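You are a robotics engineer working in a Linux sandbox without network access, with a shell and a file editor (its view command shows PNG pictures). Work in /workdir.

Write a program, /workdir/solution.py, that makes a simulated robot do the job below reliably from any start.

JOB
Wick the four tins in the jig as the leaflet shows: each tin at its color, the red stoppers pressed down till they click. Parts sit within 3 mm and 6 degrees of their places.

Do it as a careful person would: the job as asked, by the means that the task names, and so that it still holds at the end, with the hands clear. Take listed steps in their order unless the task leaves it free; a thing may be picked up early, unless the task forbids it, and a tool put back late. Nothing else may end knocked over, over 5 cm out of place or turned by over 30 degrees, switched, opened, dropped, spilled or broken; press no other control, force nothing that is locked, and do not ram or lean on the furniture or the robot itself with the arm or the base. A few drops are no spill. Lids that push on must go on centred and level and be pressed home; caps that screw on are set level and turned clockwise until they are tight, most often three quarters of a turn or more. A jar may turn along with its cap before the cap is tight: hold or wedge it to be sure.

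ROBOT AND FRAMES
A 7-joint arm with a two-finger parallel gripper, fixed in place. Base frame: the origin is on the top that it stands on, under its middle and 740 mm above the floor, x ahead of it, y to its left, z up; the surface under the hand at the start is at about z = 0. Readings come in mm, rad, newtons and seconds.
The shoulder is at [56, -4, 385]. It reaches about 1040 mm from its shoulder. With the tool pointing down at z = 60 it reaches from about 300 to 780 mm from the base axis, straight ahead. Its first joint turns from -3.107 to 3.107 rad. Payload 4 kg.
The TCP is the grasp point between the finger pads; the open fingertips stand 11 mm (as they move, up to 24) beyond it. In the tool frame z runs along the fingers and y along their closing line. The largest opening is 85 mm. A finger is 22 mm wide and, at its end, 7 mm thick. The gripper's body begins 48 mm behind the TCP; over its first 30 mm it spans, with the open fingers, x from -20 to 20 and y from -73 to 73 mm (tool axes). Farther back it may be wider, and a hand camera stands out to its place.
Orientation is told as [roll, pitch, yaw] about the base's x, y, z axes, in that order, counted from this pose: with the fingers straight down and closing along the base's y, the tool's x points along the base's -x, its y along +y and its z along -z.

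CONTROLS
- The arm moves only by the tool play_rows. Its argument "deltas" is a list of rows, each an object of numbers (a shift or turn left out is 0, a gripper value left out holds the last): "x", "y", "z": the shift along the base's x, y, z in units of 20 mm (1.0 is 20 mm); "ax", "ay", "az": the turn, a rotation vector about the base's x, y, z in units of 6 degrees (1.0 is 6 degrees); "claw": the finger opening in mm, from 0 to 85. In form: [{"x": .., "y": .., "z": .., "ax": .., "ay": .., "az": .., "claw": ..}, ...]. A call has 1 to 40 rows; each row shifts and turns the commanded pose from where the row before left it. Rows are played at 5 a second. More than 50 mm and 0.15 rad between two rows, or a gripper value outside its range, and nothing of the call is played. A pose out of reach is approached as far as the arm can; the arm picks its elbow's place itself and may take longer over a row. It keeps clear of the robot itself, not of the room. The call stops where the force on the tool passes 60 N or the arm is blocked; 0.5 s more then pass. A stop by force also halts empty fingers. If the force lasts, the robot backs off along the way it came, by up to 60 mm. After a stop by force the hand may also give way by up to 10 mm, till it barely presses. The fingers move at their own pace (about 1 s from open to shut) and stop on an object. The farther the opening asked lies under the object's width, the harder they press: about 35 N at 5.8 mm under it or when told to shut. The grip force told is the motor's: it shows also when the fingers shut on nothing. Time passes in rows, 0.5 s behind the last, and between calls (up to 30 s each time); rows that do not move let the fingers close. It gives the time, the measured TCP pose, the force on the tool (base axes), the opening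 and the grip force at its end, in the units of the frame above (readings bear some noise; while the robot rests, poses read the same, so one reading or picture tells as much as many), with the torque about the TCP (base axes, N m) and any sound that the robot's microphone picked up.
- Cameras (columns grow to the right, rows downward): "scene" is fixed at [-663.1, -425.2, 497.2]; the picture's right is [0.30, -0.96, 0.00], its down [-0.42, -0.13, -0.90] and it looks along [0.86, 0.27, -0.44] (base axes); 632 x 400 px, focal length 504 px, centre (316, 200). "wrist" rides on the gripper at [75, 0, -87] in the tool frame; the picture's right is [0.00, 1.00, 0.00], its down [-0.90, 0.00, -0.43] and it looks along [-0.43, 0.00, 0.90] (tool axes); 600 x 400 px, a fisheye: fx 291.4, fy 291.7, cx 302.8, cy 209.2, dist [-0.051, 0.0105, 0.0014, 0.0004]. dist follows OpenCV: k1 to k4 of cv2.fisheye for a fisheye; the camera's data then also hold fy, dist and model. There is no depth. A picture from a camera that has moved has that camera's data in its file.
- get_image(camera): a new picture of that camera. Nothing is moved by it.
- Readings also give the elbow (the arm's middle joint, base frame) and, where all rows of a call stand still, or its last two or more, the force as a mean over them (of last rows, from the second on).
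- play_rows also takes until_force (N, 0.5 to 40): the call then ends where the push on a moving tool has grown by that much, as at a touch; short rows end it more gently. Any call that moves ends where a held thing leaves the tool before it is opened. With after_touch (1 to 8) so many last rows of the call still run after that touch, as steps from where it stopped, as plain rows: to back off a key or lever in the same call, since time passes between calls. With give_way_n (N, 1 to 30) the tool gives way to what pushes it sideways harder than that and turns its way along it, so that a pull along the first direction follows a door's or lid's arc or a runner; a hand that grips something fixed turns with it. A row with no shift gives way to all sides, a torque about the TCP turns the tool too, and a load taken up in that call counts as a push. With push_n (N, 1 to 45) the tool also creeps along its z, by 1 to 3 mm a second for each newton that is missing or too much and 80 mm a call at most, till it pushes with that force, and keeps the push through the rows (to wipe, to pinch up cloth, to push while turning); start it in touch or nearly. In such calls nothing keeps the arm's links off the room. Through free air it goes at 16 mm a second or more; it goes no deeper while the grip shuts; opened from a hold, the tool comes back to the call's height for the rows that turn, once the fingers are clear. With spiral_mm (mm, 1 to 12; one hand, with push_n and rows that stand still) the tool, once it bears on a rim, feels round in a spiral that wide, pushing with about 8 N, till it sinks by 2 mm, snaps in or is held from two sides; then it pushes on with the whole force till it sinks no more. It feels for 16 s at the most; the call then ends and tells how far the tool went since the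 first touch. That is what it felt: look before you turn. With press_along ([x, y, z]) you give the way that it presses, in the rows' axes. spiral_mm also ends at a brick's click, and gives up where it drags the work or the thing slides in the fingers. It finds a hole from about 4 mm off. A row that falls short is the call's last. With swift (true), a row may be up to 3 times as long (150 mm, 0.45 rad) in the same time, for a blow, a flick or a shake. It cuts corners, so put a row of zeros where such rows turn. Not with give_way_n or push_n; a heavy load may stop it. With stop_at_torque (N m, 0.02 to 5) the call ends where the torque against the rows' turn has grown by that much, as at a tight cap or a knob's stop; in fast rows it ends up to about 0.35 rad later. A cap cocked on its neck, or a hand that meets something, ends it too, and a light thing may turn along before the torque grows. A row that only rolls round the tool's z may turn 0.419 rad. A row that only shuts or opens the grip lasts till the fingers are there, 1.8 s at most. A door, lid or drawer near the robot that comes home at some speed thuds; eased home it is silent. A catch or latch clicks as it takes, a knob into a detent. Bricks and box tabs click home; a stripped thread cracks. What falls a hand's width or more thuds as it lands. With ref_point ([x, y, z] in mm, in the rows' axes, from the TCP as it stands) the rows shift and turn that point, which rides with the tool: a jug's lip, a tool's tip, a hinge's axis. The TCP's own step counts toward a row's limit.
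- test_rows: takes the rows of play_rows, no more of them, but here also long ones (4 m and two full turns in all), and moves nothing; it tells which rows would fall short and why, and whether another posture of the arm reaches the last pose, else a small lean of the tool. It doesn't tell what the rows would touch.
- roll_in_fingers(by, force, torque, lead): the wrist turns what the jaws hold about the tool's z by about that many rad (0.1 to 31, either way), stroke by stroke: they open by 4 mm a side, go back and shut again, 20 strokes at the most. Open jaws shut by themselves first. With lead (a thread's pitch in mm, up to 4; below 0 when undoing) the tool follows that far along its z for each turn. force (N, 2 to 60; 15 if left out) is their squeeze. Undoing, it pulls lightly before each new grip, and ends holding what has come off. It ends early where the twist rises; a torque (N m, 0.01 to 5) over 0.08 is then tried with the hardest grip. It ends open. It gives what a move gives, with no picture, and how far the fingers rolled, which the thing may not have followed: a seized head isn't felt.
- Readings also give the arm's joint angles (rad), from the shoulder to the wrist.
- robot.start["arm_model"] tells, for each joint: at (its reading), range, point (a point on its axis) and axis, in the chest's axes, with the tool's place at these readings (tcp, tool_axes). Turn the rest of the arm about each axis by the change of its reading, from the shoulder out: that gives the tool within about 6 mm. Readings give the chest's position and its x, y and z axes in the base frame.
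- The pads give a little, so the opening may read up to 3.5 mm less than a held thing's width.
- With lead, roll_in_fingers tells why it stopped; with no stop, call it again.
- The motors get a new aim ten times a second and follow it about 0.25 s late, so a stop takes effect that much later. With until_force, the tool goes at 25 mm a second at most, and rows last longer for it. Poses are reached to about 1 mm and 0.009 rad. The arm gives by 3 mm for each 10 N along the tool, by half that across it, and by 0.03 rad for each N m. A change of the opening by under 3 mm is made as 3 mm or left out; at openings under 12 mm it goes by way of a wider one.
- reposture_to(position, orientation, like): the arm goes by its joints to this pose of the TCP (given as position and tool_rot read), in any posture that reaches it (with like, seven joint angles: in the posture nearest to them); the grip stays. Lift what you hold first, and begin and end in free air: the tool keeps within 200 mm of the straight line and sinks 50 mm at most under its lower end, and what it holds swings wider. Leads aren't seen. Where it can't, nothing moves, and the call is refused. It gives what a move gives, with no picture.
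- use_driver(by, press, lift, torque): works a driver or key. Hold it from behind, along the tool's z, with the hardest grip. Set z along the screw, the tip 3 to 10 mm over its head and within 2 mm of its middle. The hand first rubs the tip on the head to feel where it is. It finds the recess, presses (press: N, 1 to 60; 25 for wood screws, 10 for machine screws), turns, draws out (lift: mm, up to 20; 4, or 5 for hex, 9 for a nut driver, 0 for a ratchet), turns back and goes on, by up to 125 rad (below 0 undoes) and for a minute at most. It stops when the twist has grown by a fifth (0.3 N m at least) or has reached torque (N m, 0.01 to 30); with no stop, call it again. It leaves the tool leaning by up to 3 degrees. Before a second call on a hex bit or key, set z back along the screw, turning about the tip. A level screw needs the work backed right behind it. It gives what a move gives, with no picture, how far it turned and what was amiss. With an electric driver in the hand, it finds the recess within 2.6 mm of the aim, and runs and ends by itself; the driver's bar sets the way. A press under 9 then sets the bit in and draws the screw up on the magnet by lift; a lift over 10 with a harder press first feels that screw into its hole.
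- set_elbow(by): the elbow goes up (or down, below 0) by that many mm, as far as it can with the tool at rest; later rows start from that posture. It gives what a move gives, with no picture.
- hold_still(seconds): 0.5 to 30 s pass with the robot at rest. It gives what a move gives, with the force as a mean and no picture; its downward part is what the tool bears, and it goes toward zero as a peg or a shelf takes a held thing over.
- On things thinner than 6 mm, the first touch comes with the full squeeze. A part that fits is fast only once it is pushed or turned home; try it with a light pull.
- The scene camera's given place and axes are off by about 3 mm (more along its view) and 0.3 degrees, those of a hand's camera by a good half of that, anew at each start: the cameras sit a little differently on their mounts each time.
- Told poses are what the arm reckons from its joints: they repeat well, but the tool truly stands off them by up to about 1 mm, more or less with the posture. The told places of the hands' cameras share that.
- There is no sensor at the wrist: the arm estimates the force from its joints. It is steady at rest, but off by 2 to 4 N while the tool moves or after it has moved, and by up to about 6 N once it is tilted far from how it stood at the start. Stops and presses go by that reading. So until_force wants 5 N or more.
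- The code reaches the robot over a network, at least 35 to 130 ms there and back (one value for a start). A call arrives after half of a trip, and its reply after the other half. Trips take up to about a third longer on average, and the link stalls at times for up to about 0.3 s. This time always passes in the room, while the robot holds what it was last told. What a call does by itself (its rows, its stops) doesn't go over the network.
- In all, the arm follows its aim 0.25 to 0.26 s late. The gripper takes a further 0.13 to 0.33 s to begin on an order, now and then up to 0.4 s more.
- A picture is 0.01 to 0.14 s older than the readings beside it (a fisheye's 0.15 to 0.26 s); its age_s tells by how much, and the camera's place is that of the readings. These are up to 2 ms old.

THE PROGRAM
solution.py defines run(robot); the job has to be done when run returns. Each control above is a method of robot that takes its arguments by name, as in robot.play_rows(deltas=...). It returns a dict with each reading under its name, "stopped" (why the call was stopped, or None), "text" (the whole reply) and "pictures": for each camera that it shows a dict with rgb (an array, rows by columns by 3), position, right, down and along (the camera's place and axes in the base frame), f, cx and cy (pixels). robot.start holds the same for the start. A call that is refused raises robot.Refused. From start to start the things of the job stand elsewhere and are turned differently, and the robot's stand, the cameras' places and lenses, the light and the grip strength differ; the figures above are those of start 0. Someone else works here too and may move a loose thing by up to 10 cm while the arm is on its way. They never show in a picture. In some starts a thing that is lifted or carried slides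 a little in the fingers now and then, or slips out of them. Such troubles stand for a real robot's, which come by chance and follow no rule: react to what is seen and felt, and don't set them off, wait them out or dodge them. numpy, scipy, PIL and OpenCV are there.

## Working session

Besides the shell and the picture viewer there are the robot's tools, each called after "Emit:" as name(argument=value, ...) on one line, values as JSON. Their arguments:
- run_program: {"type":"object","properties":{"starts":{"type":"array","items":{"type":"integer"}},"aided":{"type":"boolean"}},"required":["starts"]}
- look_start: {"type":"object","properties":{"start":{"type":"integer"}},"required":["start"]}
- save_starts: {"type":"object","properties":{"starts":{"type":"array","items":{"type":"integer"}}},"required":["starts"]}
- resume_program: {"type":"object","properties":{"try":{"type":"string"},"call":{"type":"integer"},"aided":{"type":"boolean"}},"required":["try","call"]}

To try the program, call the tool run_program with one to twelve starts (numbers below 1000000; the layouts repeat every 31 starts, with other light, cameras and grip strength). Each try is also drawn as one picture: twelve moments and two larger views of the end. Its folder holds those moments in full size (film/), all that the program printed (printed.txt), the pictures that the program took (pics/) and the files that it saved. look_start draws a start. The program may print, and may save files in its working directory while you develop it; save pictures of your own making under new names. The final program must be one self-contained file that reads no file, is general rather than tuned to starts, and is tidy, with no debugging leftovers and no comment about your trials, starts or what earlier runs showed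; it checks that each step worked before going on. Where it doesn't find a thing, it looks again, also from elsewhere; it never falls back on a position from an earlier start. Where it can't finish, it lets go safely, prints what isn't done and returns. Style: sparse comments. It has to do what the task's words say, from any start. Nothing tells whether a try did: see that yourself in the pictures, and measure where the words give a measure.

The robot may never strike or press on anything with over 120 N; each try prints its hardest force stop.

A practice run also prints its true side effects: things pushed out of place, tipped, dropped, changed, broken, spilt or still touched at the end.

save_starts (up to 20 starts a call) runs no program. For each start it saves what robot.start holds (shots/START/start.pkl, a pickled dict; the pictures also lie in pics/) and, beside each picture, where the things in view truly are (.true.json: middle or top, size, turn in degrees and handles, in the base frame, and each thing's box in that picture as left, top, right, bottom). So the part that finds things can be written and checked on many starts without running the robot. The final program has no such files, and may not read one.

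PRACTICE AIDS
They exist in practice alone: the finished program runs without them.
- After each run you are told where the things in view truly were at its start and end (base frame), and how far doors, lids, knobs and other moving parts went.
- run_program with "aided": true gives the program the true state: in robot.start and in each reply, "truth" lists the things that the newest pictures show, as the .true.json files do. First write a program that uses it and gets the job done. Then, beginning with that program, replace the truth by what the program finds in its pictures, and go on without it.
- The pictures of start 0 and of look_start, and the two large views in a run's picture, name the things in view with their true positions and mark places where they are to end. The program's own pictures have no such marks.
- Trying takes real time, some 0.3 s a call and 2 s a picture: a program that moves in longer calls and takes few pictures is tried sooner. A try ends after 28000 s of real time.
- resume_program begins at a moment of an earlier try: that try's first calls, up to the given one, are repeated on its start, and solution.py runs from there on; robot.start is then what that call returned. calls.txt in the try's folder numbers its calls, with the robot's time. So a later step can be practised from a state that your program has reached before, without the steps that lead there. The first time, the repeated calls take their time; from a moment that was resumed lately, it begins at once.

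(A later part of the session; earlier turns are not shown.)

Emit:
run_program(starts=[19,30,20,22,11,4], aided=true)

```text
start 19: the program ran to its end; ended at 2188 s after 1296 calls; force stops 0; side effects: none; picture: runs/017_start19/film.png
truly, at the start (base frame, mm): teal tin middle [384.0, 484.0, 21.0], turned -161.0 degrees; waxed wick middle [337.0, 385.0, 37.0], turned 160.0 degrees; wick bar middle [335.0, -101.0, 6.0], turned 41.0 degrees; pink tin middle [325.0, 687.0, 21.0], turned -125.0 degrees; waxed wick middle [446.0, 406.0, 37.0], turned -136.0 degrees; wick bar middle [553.0, -22.0, 6.0], turned -81.0 degrees; yellow tin middle [478.0, 582.0, 21.0], turned 133.0 degrees; waxed wick middle [339.0, 281.0, 37.0], turned -122.0 degrees; wick bar middle [469.0, -9.0, 6.0], turned 22.0 degrees; blue tin middle [165.0, 556.0, 21.0], turned 112.0 degrees; waxed wick middle [341.0, 193.0, 37.0], turned 40.0 degrees; wick bar middle [152.0, 123.0, 6.0], turned -98.0 degrees; red wick stopper middle [341.0, 121.0, 7.0], turned 128.0 degrees; red wick stopper middle [238.0, 40.0, 7.0], turned -25.0 degrees; red wick stopper middle [453.0, 209.0, 7.0], turned 73.0 degrees; red wick stopper middle [367.0, 16.0, 7.0], turned -124.0 degrees
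truly, at the end (base frame, mm): teal tin middle [283.0, 395.0, 29.0], turned -169.0 degrees; waxed wick middle [284.0, 305.0, 49.0], turned 160.0 degrees; wick bar middle [283.0, 124.0, 51.0], turned 0.0 degrees; pink tin middle [283.0, 305.0, 29.0], turned -154.0 degrees; waxed wick middle [389.0, 344.0, 9.0], turned 103.0 degrees; wick bar middle [283.0, 305.0, 51.0], turned 0.0 degrees; yellow tin middle [283.0, 215.0, 29.0], turned 111.0 degrees; waxed wick middle [283.0, 125.0, 49.0], turned -137.0 degrees; wick bar middle [284.0, 213.0, 51.0], turned 179.0 degrees; blue tin middle [283.0, 126.0, 29.0], turned 60.0 degrees; waxed wick middle [284.0, 214.0, 49.0], turned 51.0 degrees; wick bar middle [134.0, 312.0, 6.0], turned -109.0 degrees; red wick stopper middle [284.0, 305.0, 64.0], turned 143.0 degrees; red wick stopper middle [284.0, 214.0, 64.0], turned -44.0 degrees; red wick stopper middle [361.0, 145.0, 7.0], turned -70.0 degrees; red wick stopper middle [283.0, 125.0, 64.0], turned -92.0 degrees
  stock 16 / 16 min 0.41
  early bar [152. 123.   0.] 10 None
  aside bar tilt 28 -> 28 lean 0 low -0.2
  tin dz 6.3 [0. 0.] tilt 0
Looking again: SABOTAGE tin.
  aside tin tilt -8 -> -8 lean 0 low -0.2
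  stock 14 / 14 min 0.41 tin[279. 581.  21.] l0 bar[134. 312.   6.] l0
  exam tin[279. 581.  21.] l0 s0.69 [(0, 0.1)]
  tin dz 5.3 [0. 0.] tilt 0
  tin dz 5.0 [0. 0.] tilt 0
Looking again: SABOTAGE wick.
  stock 10 / 11 min 0.43 bar[134. 312.   6.] l0
  stock 11 / 11 min 0.46 bar[134. 312.   6.] l0 wick[389. 344.  11.] l88
  exam wick[388. 344.  11.] l90 s0.51 [(91, 1.6)]
Looking again: no wick was found within reach.
  stock 8 / 9 min 0.44 bar[134. 312.   6.] l0
  stock 9 / 9 min 0.46 bar[134. 312.   6.] l0 wick[389. 344.  11.] l89
  exam wick[389. 344.  11.] l90 s0.49 [(91, 2.3)]
Looking again: no wick was found within reach.
  stock 8 / 9 min 0.46 bar[134. 312.   6.] l0
  stock 9 / 9 min 0.46 bar[134. 312.   6.] l0 wick[389. 344.  11.] l90
  exam wick[389. 344.  11.] l91 s0.49 [(91, 2.1)]
Looking again: no wick was found within reach.
  stock 8 / 9 min 0.43 bar[134. 312.   6.] l0
  stock 9 / 9 min 0.46 bar[134. 312.   6.] l0 wick[546. -17.  13.] l88
  exam wick[546. -18.  13.] l97 s0.37 []
Looking again: no wick was found within reach.
  stock 8 / 9 min 0.46 bar[134. 312.   6.] l0
  stock 9 / 9 min 0.46 bar[134. 312.   6.] l0 wick[547. -28.  14.] l92
  exam wick[547. -27.  14.] l96 s0.36 []
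Looking again: no wick was found within reach.
  stock 8 / 9 min 0.46 bar[134. 312.   6.] l0
  stock 9 / 9 min 0.47 bar[134. 312.   6.] l0 wick[546. -17.  13.] l88
  exam wick[545. -17.  14.] l91 s0.34 []
Looking again: no wick was found within reach.
  stock 8 / 9 min 0.45 bar[134. 312.   6.] l0
  stock 9 / 9 min 0.46 bar[134. 312.   6.] l0 wick[389. 344.  11.] l90
Looking again: SABOTAGE stopper.
  stock 4 / 5 min 0.51 stopper[361. 145.   6.] l0 bar[134. 312.   6.] l0
  stock 5 / 5 min 0.47 stopper[361. 145.   6.] l0 bar[134. 312.   6.] l0 wick[389. 344.  11.] l90
Not done: wick at pocket 4, bar at pocket 4, stopper at pocket 4

start 30: the program ran to its end; ended at 3784 s after 2099 calls; force stops 0; side effects: none; picture: runs/017_start30/film.png
truly, at the start (base frame, mm): teal tin middle [435.0, 538.0, 21.0], turned 104.0 degrees; waxed wick middle [346.0, 543.0, 37.0], turned 31.0 degrees; wick bar middle [254.0, 68.0, 6.0], turned 152.0 degrees; pink tin middle [234.0, 689.0, 21.0], turned 14.0 degrees; waxed wick middle [452.0, 289.0, 37.0], turned 17.0 degrees; wick bar middle [146.0, 75.0, 6.0], turned 42.0 degrees; yellow tin middle [331.0, 684.0, 21.0], turned 73.0 degrees; waxed wick middle [359.0, 288.0, 37.0], turned 39.0 degrees; wick bar middle [481.0, -15.0, 6.0], turned -19.0 degrees; blue tin middle [74.0, 486.0, 21.0], turned -6.0 degrees; waxed wick middle [398.0, 250.0, 41.0], turned -90.0 degrees; wick bar middle [358.0, -4.0, 6.0], turned -149.0 degrees; red wick stopper middle [334.0, 114.0, 7.0], turned -49.0 degrees; red wick stopper middle [375.0, 139.0, 7.0], turned 124.0 degrees; red wick stopper middle [427.0, 170.0, 7.0], turned -149.0 degrees; red wick stopper middle [344.0, 195.0, 7.0], turned 168.0 degrees
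truly, at the end (base frame, mm): teal tin middle [283.0, 445.0, 29.0], turned 122.0 degrees; waxed wick middle [285.0, 354.0, 49.0], turned 28.0 degrees; wick bar middle [284.0, 354.0, 51.0], turned 180.0 degrees; pink tin middle [284.0, 355.0, 29.0], turned 0.0 degrees; waxed wick middle [336.0, 287.0, 18.0], turned 35.0 degrees; wick bar middle [146.0, 75.0, 6.0], turned 42.0 degrees; yellow tin middle [283.0, 265.0, 29.0], turned 36.0 degrees; waxed wick middle [283.0, 265.0, 49.0], turned 42.0 degrees; wick bar middle [284.0, 175.0, 51.0], turned 0.0 degrees; blue tin middle [283.0, 175.0, 29.0], turned -50.0 degrees; waxed wick middle [284.0, 175.0, 49.0], turned -88.0 degrees; wick bar middle [311.0, 96.0, 6.0], turned -172.0 degrees; red wick stopper middle [334.0, 115.0, 7.0], turned -50.0 degrees; red wick stopper middle [284.0, 175.0, 64.0], turned 132.0 degrees; red wick stopper middle [369.0, 151.0, 7.0], turned -55.0 degrees; red wick stopper middle [285.0, 354.0, 64.0], turned -172.0 degrees
/ 9 min 0.55 wick[338. 286.  19.] l75
  exam wick[338. 285.  19.] l75 s0.52 [(76, 2.7)]
  pre wick d5.9 s0.75
  at wick d3.1 s0.51
Looking again: the arm stopped (stopped in row 5: the held thing left the tool; the commanded pose is now the measured one).
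  stock 8 / 9 min 0.49
  stock 9 / 9 min 0.55 wick[338. 287.  20.] l76
  exam wick[338. 287.  20.] l75 s0.50 [(76, 2.9)]
  pre wick d5.4 s0.74
  at wick d5.0 s0.58
Looking again: the wick is no longer where it was.
  stock 8 / 9 min 0.50
  stock 9 / 9 min 0.56 wick[339. 287.  19.] l76
  exam wick[339. 287.  20.] l75 s0.51 [(76, 3.2)]
  pre wick d5.6 s0.71
  at wick d4.8 s0.63
Looking again: the wick is no longer where it was.
  stock 8 / 9 min 0.50
  stock 9 / 9 min 0.56 wick[338. 287.  19.] l76
  exam wick[338. 287.  20.] l76 s0.50 [(76, 2.7)]
  pre wick d5.7 s0.75
  at wick d4.6 s0.61
Looking again: the wick is no longer where it was.
  stock 7 / 8 min 0.51
  stock 8 / 8 min 0.56 wick[338. 287.  20.] l76
  exam wick[339. 287.  19.] l74 s0.53 [(76, 2.9)]
  pre wick d5.3 s0.71
  at wick d4.4 s0.61
Looking again: the wick is no longer where it was.
  stock 7 / 8 min 0.49
  stock 8 / 8 min 0.55 wick[338. 287.  20.] l75
  exam wick[339. 287.  19.] l75 s0.53 [(76, 3.1)]
  pre wick d5.5 s0.74
  at wick d4.8 s0.58
Looking again: the wick is no longer where it was.
  stock 7 / 8 min 0.49
  stock 8 / 8 min 0.55 wick[339. 287.  19.] l75
  exam wick[338. 287.  19.] l75 s0.52 [(76, 2.9)]
  pre wick d5.6 s0.74
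  at wick d4.7 s0.61
Looking again: the wick is no longer where it was.
  stock 7 / 8 min 0.50
  stock 8 / 8 min 0.55 wick[338. 287.  19.] l76
  exam wick[338. 287.  20.] l75 s0.53 [(76, 2.8)]
  pre wick d6.0 s0.73
  at wick d5.9 s0.60
Looking again: the wick is no longer where it was.
  stock 7 / 8 min 0.49
  stock 8 / 8 min 0.55 wick[338. 287.  19.] l76
  exam wick[338. 287.  20.] l76 s0.51 [(76, 3.0)]
  pre wick d5.6 s0.73
  at wick d4.8 s0.61
Looking again: the wick is no longer where it was.
  stock 7 / 8 min 0.51
  stock 8 / 8 min 0.57 wick[339. 287.  20.] l76
Looking again: SABOTAGE bar.
  stock 7 / 8 min 0.51 bar[311.  95.   6.] l0
  stock 8 / 8 min 0.55 bar[311.  95.   6.] l0 wick[338. 287.  19.] l76
Looking again: SABOTAGE stopper.
  stock 5 / 6 min 0.51 stopper[370. 151.   6.] l0 bar[311.  95.   6.] l0
  stock 6 / 6 min 0.51 stopper[370. 151.   6.] l0 bar[311.  95.   6.] l0 wick[339. 287.  19.] l75
Not done: wick at pocket 4, bar at pocket 2, bar at pocket 4, stopper at pocket 2, stopper at pocket 4

start 20: the program ran to its end; ended at 2248 s after 1357 calls; force stops 0; side effects: none; picture: runs/017_start20/film.png
truly, at the start (base frame, mm): teal tin middle [422.0, 390.0, 21.0], turned -78.0 degrees; waxed wick middle [357.0, 383.0, 37.0], turned -118.0 degrees; wick bar middle [172.0, 68.0, 6.0], turned -173.0 degrees; pink tin middle [128.0, 553.0, 21.0], turned -70.0 degrees; waxed wick middle [337.0, 241.0, 37.0], turned -57.0 degrees; wick bar middle [136.0, -144.0, 6.0], turned 161.0 degrees; yellow tin middle [392.0, 523.0, 21.0], turned -26.0 degrees; waxed wick middle [459.0, 188.0, 37.0], turned -13.0 degrees; wick bar middle [320.0, -104.0, 6.0], turned 109.0 degrees; blue tin middle [241.0, 469.0, 21.0], turned -162.0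 degrees; waxed wick middle [426.0, 108.0, 37.0], turned -164.0 degrees; wick bar middle [455.0, -110.0, 6.0], turned 121.0 degrees; red wick stopper middle [342.0, 152.0, 7.0], turned -114.0 degrees; red wick stopper middle [326.0, 5.0, 7.0], turned 111.0 degrees; red wick stopper middle [391.0, 73.0, 7.0], turned -107.0 degrees; red wick stopper middle [414.0, -3.0, 7.0], turned 77.0 degrees
truly, at the end (base frame, mm): teal tin middle [282.0, 346.0, 29.0], turned -62.0 degrees; waxed wick middle [331.0, 346.0, 6.0], turned -2.0 degrees; wick bar middle [132.0, 325.0, 6.0], turned -105.0 degrees; pink tin middle [283.0, 255.0, 29.0], turned -121.0 degrees; waxed wick middle [283.0, 256.0, 49.0], turned -42.0 degrees; wick bar middle [284.0, 166.0, 51.0], turned 180.0 degrees; yellow tin middle [283.0, 166.0, 29.0], turned 139.0 degrees; waxed wick middle [284.0, 167.0, 49.0], turned -4.0 degrees; wick bar middle [283.0, 256.0, 51.0], turned 180.0 degrees; blue tin middle [283.0, 75.0, 29.0], turned 145.0 degrees; wick bar middle [284.0, 76.0, 51.0], turned 180.0 degrees; red wick stopper middle [342.0, 152.0, 7.0], turned -114.0 degrees; red wick stopper middle [283.0, 256.0, 64.0], turned 158.0 degrees; red wick stopper middle [283.0, 76.0, 64.0], turned -102.0 degrees; red wick stopper middle [284.0, 167.0, 64.0], turned 86.0 degrees; wick rest middle [400.0, 221.0, 4.0], turned -89.0 degrees
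  stock 16 / 16 min 0.47
  early bar [172.  69.   0.] 4 17
  aside bar tilt 24 -> 24 lean 0 low -0.5
Looking again: SABOTAGE tin.
  stock 13 / 15 min 0.48 tin[432. 391.  21.] l0 bar[132. 326.   6.] l0
  stock 14 / 15 min 0.53 tin[432. 391.  21.] l0 bar[132. 326.   6.] l0 tin[352. 349.  31.] l25
  exam tin[351. 349.  31.] l25 s0.73 [(25, 1.2)]
  aside tin tilt 0 -> -25 lean 0 low 0.3
  exam tin[351. 488.  21.] l0 s0.73 [(0, 0.8)]
  exam tin[432. 391.  21.] l0 s0.67 [(0, 0.8)]
Looking again: no wick was found within reach.
  stock 8 / 9 min 0.48 bar[132. 326.   6.] l0
  stock 9 / 9 min 0.46 bar[133. 326.   6.] l0 wick[331. 349.   6.] l95
  exam wick[331. 349.   7.] l95 s0.46 [(97, 2.9)]
Looking again: no wick was found within reach.
  stock 8 / 9 min 0.48 bar[132. 326.   6.] l0
  stock 9 / 9 min 0.45 bar[132. 326.   6.] l0 wick[331. 349.   7.] l96
  exam wick[331. 349.   7.] l95 s0.37 [(97, 3.2)]
Looking again: no wick was found within reach.
  stock 8 / 9 min 0.48 bar[133. 326.   6.] l0
  stock 9 / 9 min 0.52 bar[133. 326.   6.] l0 wick[409.  -2.  42.] l9
  exam wick[406.  -2.  43.] l13 s0.48 []
  at wick d0.4 s0.31
Looking again: the wick is not in the fingers.
  stock 8 / 9 min 0.48 bar[132. 326.   6.] l0
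  stock 9 / 9 min 0.47 bar[133. 326.   6.] l0 wick[331. 349.   6.] l98
  exam wick[331. 349.   6.] l97 s0.46 [(97, 3.1)]
Looking again: no wick was found within reach.
  stock 8 / 9 min 0.48 bar[132. 326.   6.] l0
  stock 9 / 9 min 0.44 bar[132. 326.   6.] l0 wick[331. 349.   7.] l95
  exam wick[331. 349.   6.] l96 s0.45 [(97, 2.8)]
Looking again: no wick was found within reach.
  stock 8 / 9 min 0.46 bar[133. 326.   6.] l0
  stock 9 / 9 min 0.47 bar[132. 326.   6.] l0 wick[331. 348.   7.] l96
Looking again: SABOTAGE bar.
  aside bar tilt 0 -> 0 lean 0 low -0.5
  stock 7 / 8 min 0.46 bar[ 365. -110.    6.] l0 bar[132. 326.   6.] l0
  stock 8 / 8 min 0.45 bar[ 365. -110.    6.] l0 bar[132. 326.   6.] l0 wick[331. 349.   7.] l96
  exam bar[ 365. -110.    6.] l0 s0.68 [(0, 0.7)]
  top press True tilt 0
Not done: wick at pocket 4, bar at pocket 4, stopper at pocket 4

start 22: the program ran to its end; ended at 3985 s after 2366 calls; force stops 0; side effects: none; picture: runs/017_start22/film.png
truly, at the start (base frame, mm): teal tin middle [365.0, 407.0, 21.0], turned 162.0 degrees; waxed wick middle [398.0, 300.0, 41.0], turned -90.0 degrees; wick bar middle [336.0, 226.0, 6.0], turned 91.0 degrees; pink tin middle [261.0, 566.0, 21.0], turned -73.0 degrees; waxed wick middle [398.0, 250.0, 41.0], turned -90.0 degrees; wick bar middle [503.0, -82.0, 6.0], turned -62.0 degrees; yellow tin middle [450.0, 538.0, 21.0], turned -63.0 degrees; waxed wick middle [454.0, 215.0, 37.0], turned 127.0 degrees; wick bar middle [137.0, -155.0, 6.0], turned -129.0 degrees; blue tin middle [236.0, 463.0, 21.0], turned -87.0 degrees; waxed wick middle [446.0, 147.0, 37.0], turned 61.0 degrees; wick bar middle [366.0, -182.0, 6.0], turned 172.0 degrees; red wick stopper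 middle [375.0, 76.0, 7.0], turned 118.0 degrees; red wick stopper middle [390.0, 8.0, 7.0], turned -156.0 degrees; red wick stopper middle [438.0, 63.0, 7.0], turned -67.0 degrees; red wick stopper middle [379.0, -34.0, 7.0], turned -146.0 degrees
truly, at the end (base frame, mm): teal tin middle [283.0, 346.0, 29.0], turned 165.0 degrees; wick bar middle [283.0, 255.0, 51.0], turned 180.0 degrees; pink tin middle [282.0, 255.0, 29.0], turned -96.0 degrees; waxed wick middle [104.0, 323.0, 6.0], turned 110.0 degrees; wick bar middle [283.0, 166.0, 51.0], turned 0.0 degrees; yellow tin middle [283.0, 166.0, 29.0], turned -84.0 degrees; waxed wick middle [283.0, 166.0, 49.0], turned 128.0 degrees; wick bar middle [151.0, -119.0, 6.0], turned -129.0 degrees; blue tin middle [283.0, 75.0, 29.0], turned -138.0 degrees; waxed wick middle [283.0, 254.0, 49.0], turned 85.0 degrees; wick bar middle [283.0, 75.0, 51.0], turned 180.0 degrees; red wick stopper middle [283.0, 254.0, 64.0], turned 149.0 degrees; red wick stopper middle [282.0, 74.0, 64.0], turned -120.0 degrees; red wick stopper middle [283.0, 166.0, 64.0], turned -38.0 degrees; red wick stopper middle [395.0, -36.0, 7.0], turned -89.0 degrees; wick rest middle [398.0, 225.0, 3.0], turned -90.0 degrees
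0 low 0.8
  exam wick[104. 366.   7.] l94 s0.54 [(97, 1.4)]
  aside wick tilt 0 -> -4 lean 90 low -0.9
  exam wick[104. 367.   7.] l95 s0.58 [(97, 1.6)]
  aside wick tilt 0 -> -10 lean 90 low 5.3
  exam wick[105. 355.   7.] l93 s0.56 [(97, 1.9)]
  at wick d1.0 s0.37
  aside wick tilt 0 -> -3 lean 90 low -1.5
  exam wick[103. 323.   8.] l94 s0.55 [(97, 2.4)]
  aside wick tilt 0 -> -2 lean 89 low 0.5
Looking again: no wick was found within reach.
  stock 8 / 9 min 0.45
  stock 9 / 9 min 0.43 wick[494. -79.  13.] l89
  exam wick[494. -78.  14.] l90 s0.29 []
Looking again: the wick is no longer where it was.
  stock 8 / 9 min 0.45
  stock 9 / 9 min 0.50 wick[375. -26.  43.] l14
  exam wick[373. -23.  41.] l20 s0.50 []
  at wick d0.3 s0.33
Looking again: the wick is not in the fingers.
  stock 8 / 9 min 0.47
  stock 9 / 9 min 0.51 wick[382. -29.  43.] l10
  over bar d2.4 s0.46
  bar dz -3.0 [0. 0.] tilt 1
Looking again: SABOTAGE bar.
  stock 6 / 7 min 0.43 bar[ 151. -119.    6.] l0
  stock 7 / 7 min 0.49 bar[ 151. -119.    6.] l0 wick[366.  77.  42.] l15
Looking again: SABOTAGE stopper.
  stock 5 / 6 min 0.45 stopper[359. 158.   6.] l0 bar[ 151. -119.    6.] l0
  stock 6 / 6 min 0.50 stopper[359. 159.   6.] l0 bar[ 151. -119.    6.] l0 wick[368.  76.  42.] l11
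  top press True tilt 4
  exam stopper[359. 158.   7.] l179 s0.77 [(180, 0.7)]
  aside stopper tilt 0 -> 0 lean 179 low -0.3
  exam stopper[395. -36.   7.] l179 s0.81 []
  aside stopper tilt 0 -> 0 lean 179 low -0.6
  exam stopper[395. -36.   7.] l179 s0.80 [(180, 0.5)]
  aside stopper tilt 0 -> 0 lean 179 low -0.7
  exam stopper[395. -36.   7.] l179 s0.81 [(180, 0.7)]
  aside stopper tilt 0 -> 0 lean 179 low -0.7
  exam stopper[395. -35.   7.] l179 s0.80 [(180, 0.6)]
  aside stopper tilt 0 -> 0 lean 179 low -0.9
Looking again: no stopper was found within reach.
  stock 3 / 4 min 0.43 stopper[394. -36.   6.] l0 bar[ 151. -119.    6.] l0
  stock 4 / 4 min 0.50 stopper[394. -36.   6.] l0 bar[ 151. -119.    6.] l0 wick[369.  76.  42.] l10
  exam stopper[395. -36.   7.] l179 s0.80 [(180, 0.7)]
  aside stopper tilt 0 -> 0 lean 179 low -0.5
  exam stopper[395. -36.   7.] l179 s0.81 [(180, 0.6)]
Looking again: the arm cannot get there (it found no way there; nothing moved).
  stock 3 / 4 min 0.43 stopper[395. -35.   6.] l0 bar[ 151. -119.    6.] l0
  stock 4 / 4 min 0.45 stopper[395. -36.   6.] l0 bar[ 151. -119.    6.] l0 wick[103. 322.   8.] l93
Not done: wick at pocket 4, bar at pocket 4, stopper at pocket 4

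start 11: the program ran to its end; ended at 2879 s after 1700 calls; force stops 0; side effects: none; picture: runs/017_start11/film.png
truly, at the start (base frame, mm): teal tin middle [330.0, 424.0, 21.0], turned -86.0 degrees; waxed wick middle [409.0, 466.0, 37.0], turned -78.0 degrees; wick bar middle [471.0, -70.0, 6.0], turned 137.0 degrees; pink tin middle [171.0, 637.0, 21.0], turned 159.0 degrees; waxed wick middle [407.0, 267.0, 37.0], turned 111.0 degrees; wick bar middle [306.0, 18.0, 6.0], turned -146.0 degrees; yellow tin middle [370.0, 533.0, 21.0], turned -161.0 degrees; waxed wick middle [286.0, 260.0, 37.0], turned 41.0 degrees; wick bar middle [278.0, -127.0, 6.0], turned -157.0 degrees; blue tin middle [79.0, 494.0, 21.0], turned -128.0 degrees; waxed wick middle [316.0, 208.0, 37.0], turned -80.0 degrees; wick bar middle [150.0, -15.0, 6.0], turned 106.0 degrees; red wick stopper middle [341.0, 91.0, 7.0], turned -59.0 degrees; red wick stopper middle [215.0, 15.0, 7.0], turned -164.0 degrees; red wick stopper middle [401.0, 112.0, 7.0], turned -90.0 degrees; red wick stopper middle [393.0, 48.0, 7.0], turned 174.0 degrees
truly, at the end (base frame, mm): teal tin middle [232.0, 396.0, 29.0], turned -87.0 degrees; waxed wick middle [343.0, 505.0, 6.0], turned -92.0 degrees; wick bar middle [515.0, -75.0, 6.0], turned 116.0 degrees; pink tin middle [233.0, 306.0, 29.0], turned 152.0 degrees; waxed wick middle [233.0, 216.0, 49.0], turned 116.0 degrees; wick bar middle [233.0, 126.0, 51.0], turned -179.0 degrees; yellow tin middle [232.0, 215.0, 29.0], turned -147.0 degrees; waxed wick middle [232.0, 306.0, 49.0], turned 52.0 degrees; wick bar middle [233.0, 215.0, 51.0], turned -180.0 degrees; blue tin middle [233.0, 125.0, 29.0], turned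 173.0 degrees; waxed wick middle [233.0, 127.0, 49.0], turned -69.0 degrees; wick bar middle [232.0, 307.0, 51.0], turned -180.0 degrees; red wick stopper middle [318.0, 153.0, 7.0], turned -42.0 degrees; red wick stopper middle [232.0, 306.0, 64.0], turned -99.0 degrees; red wick stopper middle [233.0, 216.0, 64.0], turned -63.0 degrees; red wick stopper middle [233.0, 127.0, 64.0], turned -99.0 degrees
6
Looking again: SABOTAGE tin.
  stock 15 / 15 min 0.39 tin[349. 361.  21.] l0 tin[332. 426.  21.] l0
  exam tin[349. 362.  28.] l0 s0.67 [(0, 0.5)]
  exam tin[332. 426.  21.] l0 s0.66 [(0, 0.5)]
Looking again: the arm stopped (stopped in row 17: the force on the tool changed by as much as was asked; the commanded pose now lies on the row's line, as far along as the tool got).
  stock 13 / 13 min 0.41 tin[306. 481.  21.] l0
  exam tin[307. 481.  21.] l0 s0.68 [(0, 0.1)]
Looking again: SABOTAGE wick.
  stock 11 / 12 min 0.41
  stock 12 / 12 min 0.49 wick[288. 334.  19.] l75
  exam wick[287. 333.  19.] l75 s0.57 [(77, 1.1)]
Looking again: the arm stopped (stopped in row 5: the held thing left the tool; the commanded pose is now the measured one).
  stock 9 / 10 min 0.42
  stock 10 / 10 min 0.53 wick[288. 335.  19.] l75
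  exam wick[288. 335.  19.] l76 s0.58 [(77, 1.3)]
Looking again: the arm cannot get there (it found no way there; nothing moved).
  stock 8 / 9 min 0.53
  stock 9 / 9 min 0.53 wick[288. 336.  19.] l74
  exam wick[288. 336.  19.] l76 s0.58 [(77, 0.9)]
Looking again: the arm cannot get there (it found no way there; nothing moved).
  stock 8 / 9 min 0.53
  stock 9 / 9 min 0.53 wick[287. 337.  19.] l75
  exam wick[287. 337.  19.] l75 s0.57 [(77, 0.7)]
Looking again: the arm cannot get there (it found no way there; nothing moved).
  aside wick tilt 12 -> 25 lean 90 low 3.3
  stock 8 / 9 min 0.53
  stock 9 / 9 min 0.53 wick[343. 505.   7.] l93
  exam wick[343. 505.   7.] l94 s0.57 [(97, 0.9)]
  pre wick d13.1 s0.15
Looking again: the wick is no longer where it was.
  stock 8 / 9 min 0.53
  stock 9 / 9 min 0.53 wick[343. 505.   7.] l93
  exam wick[343. 505.   7.] l94 s0.61 [(97, 0.7)]
  pre wick d10.8 s0.14
Looking again: the wick is no longer where it was.
  stock 8 / 9 min 0.53
  stock 9 / 9 min 0.53 wick[343. 505.   7.] l94
  exam wick[343. 505.   7.] l94 s0.61 [(97, 0.6)]
  pre wick d11.2 s0.19
Looking again: the wick is no longer where it was.
  stock 8 / 9 min 0.53
  stock 9 / 9 min 0.54 wick[343. 505.   7.] l94
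  over bar d2.7 s0.52
  bar dz -2.1 [0. 0.] tilt 9
Looking again: SABOTAGE bar.
  stock 6 / 8 min 0.54
  stock 8 / 8 min 0.46 bar[512. -75.   6.] l0 wick[343. 505.   7.] l93
  way [9]
  way [6]
Looking again: SABOTAGE stopper.
  stock 4 / 6 min 0.53 stopper[317. 153.   6.] l0
  stock 6 / 6 min 0.47 stopper[317. 153.   6.] l0 bar[512. -75.   6.] l0 wick[343. 505.   7.] l93
Not done: wick at pocket 4, bar at pocket 4, stopper at pocket 4

start 4: the program ran to its end; ended at 2316 s after 1341 calls; force stops 0; side effects: none; picture: runs/017_start4/film.png
truly, at the start (base frame, mm): teal tin middle [404.0, 505.0, 21.0], turned -115.0 degrees; waxed wick middle [362.0, 423.0, 37.0], turned 38.0 degrees; wick bar middle [140.0, 102.0, 6.0], turned 93.0 degrees; pink tin middle [177.0, 682.0, 21.0], turned -96.0 degrees; waxed wick middle [343.0, 289.0, 37.0], turned -110.0 degrees; wick bar middle [357.0, 96.0, 6.0], turned -8.0 degrees; yellow tin middle [450.0, 616.0, 21.0], turned -82.0 degrees; waxed wick middle [454.0, 277.0, 37.0], turned -105.0 degrees; wick bar middle [366.0, 1.0, 6.0], turned -4.0 degrees; blue tin middle [103.0, 454.0, 21.0], turned 56.0 degrees; waxed wick middle [440.0, 190.0, 37.0], turned 0.0 degrees; wick bar middle [301.0, -83.0, 6.0], turned 16.0 degrees; red wick stopper middle [396.0, 192.0, 7.0], turned 146.0 degrees; red wick stopper middle [369.0, 44.0, 7.0], turned 59.0 degrees; red wick stopper middle [412.0, 145.0, 7.0], turned 105.0 degrees; red wick stopper middle [426.0, 44.0, 7.0], turned -28.0 degrees
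truly, at the end (base frame, mm): teal tin middle [283.0, 446.0, 29.0], turned -108.0 degrees; waxed wick middle [132.0, 376.0, 6.0], turned -159.0 degrees; wick bar middle [140.0, 102.0, 6.0], turned 93.0 degrees; pink tin middle [283.0, 356.0, 29.0], turned -131.0 degrees; waxed wick middle [283.0, 174.0, 49.0], turned -106.0 degrees; wick bar middle [283.0, 174.0, 51.0], turned 0.0 degrees; yellow tin middle [282.0, 265.0, 29.0], turned -98.0 degrees; waxed wick middle [283.0, 264.0, 49.0], turned -96.0 degrees; wick bar middle [284.0, 355.0, 51.0], turned 0.0 degrees; blue tin middle [283.0, 175.0, 29.0], turned 4.0 degrees; waxed wick middle [284.0, 355.0, 49.0], turned 27.0 degrees; wick bar middle [283.0, 264.0, 51.0], turned 0.0 degrees; red wick stopper middle [284.0, 355.0, 64.0], turned 175.0 degrees; red wick stopper middle [283.0, 174.0, 64.0], turned 98.0 degrees; red wick stopper middle [458.0, 396.0, 7.0], turned 48.0 degrees; red wick stopper middle [283.0, 264.0, 64.0], turned 12.0 degrees
  stock 16 / 16 min 0.52
Looking again: SABOTAGE tin.
  aside tin tilt 0 -> 0 lean 0 low -0.8
  stock 14 / 14 min 0.52 tin[177. 601.  21.] l0
  exam tin[177. 601.  21.] l0 s0.70 [(0, 0.3)]
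Looking again: SABOTAGE wick.
  stock 10 / 11 min 0.52
  stock 11 / 11 min 0.54 wick[ -42. -134.   39.] l45
  exam wick[ -56. -129.   42.] l51 s0.08 []
Looking again: the wick is no longer where it was.
  stock 8 / 9 min 0.52
  stock 9 / 9 min 0.53 wick[352. 340.   7.] l94
  exam wick[352. 339.   7.] l95 s0.52 [(97, 1.4)]
  aside wick tilt 28 -> 33 lean 90 low 0.1
  exam wick[132. 377.   7.] l94 s0.61 [(97, 1.6)]
  at wick d5.4 s0.47
Looking again: the wick is no longer where it was.
  stock 8 / 9 min 0.52
  stock 9 / 9 min 0.46 wick[132. 377.   8.] l94
  exam wick[132. 377.   7.] l95 s0.61 [(97, 1.7)]
  at wick d4.3 s0.49
Looking again: the wick is no longer where it was.
  stock 8 / 9 min 0.52
  stock 9 / 9 min 0.54 wick[ -39. -143.   42.] l115
  exam wick[ -29. -139.   43.] l116 s0.03 []
Looking again: the wick is no longer where it was.
  stock 8 / 9 min 0.52
  stock 9 / 9 min 0.53 wick[ -43. -134.   37.] l48
  exam wick[ -49. -131.   37.] l49 s0.06 []
Looking again: the wick is no longer where it was.
  stock 8 / 9 min 0.52
  stock 9 / 9 min 0.52 wick[ -35. -134.   42.] l47
  exam wick[ -48. -147.   42.] l49 s0.05 []
Looking again: the wick is no longer where it was.
  stock 8 / 9 min 0.52
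  stock 9 / 9 min 0.47 wick[133. 376.   8.] l95
Looking again: SABOTAGE stopper.
  stock 5 / 6 min 0.52 stopper[458. 396.   6.] l0
  stock 6 / 6 min 0.47 stopper[459. 395.   6.] l0 wick[133. 377.   8.] l94
Not done: wick at pocket 4, bar at pocket 4, stopper at pocket 4
```

```bash
cd /workdir && ls && wc -l src/*.py && cat build.py
```

```text
base.py
build.py
cal007.pkl
calib0.py
cam.py
data.py
dev.py
ed.py
layouts.pkl
lib.py
logs.py
m.py
mont.py
o1
o2
p1.py
p2.py
p3.py
p4.py
p5.py
p6.py
p7.py
p8.py
p9.py
pics
runs
shots
solution.py
src
src_014
start0
t_aid.py
t_drop.py
t_post.py
t_press.py
t_sab.py
t_survey.py
v
x1.py
x2.py
x_close.py
x_crop.py
x_eval.py
x_eval2.py
x_fall.py
x_layouts.py
x_notes.py
x_over.py
x_plan.py
x_room.py
x_scan.py
x_stock.py
x_stop.py
x_trace.py
x_w.py
x_w2.py
x_why.py
x_why2.py
  124 src/a_head.py
  170 src/b_view.py
   82 src/c_jig.py
  114 src/d_match.py
  251 src/e_scan.py
   36 src/f_hand.py
  172 src/g_arm.py
  198 src/h_plan.py
  175 src/i_bench.py
  269 src/j_job.py
 1591 total
import glob,sys,re
src=''.join(open(f).read() for f in sorted(glob.glob('src/*.py')))
open('lib.py','w').write(src)
if sys.argv[1:]==['final']:
    open('solution.py','w').write(''.join(l for l in src.splitlines(True) if not l.rstrip().endswith('#DBG')).rstrip()+'\n')
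elif sys.argv[1:]!=['lib']:
    open('solution.py','w').write(src+''.join(open(f).read() for f in sys.argv[1:])+open('dev.py').read())
```

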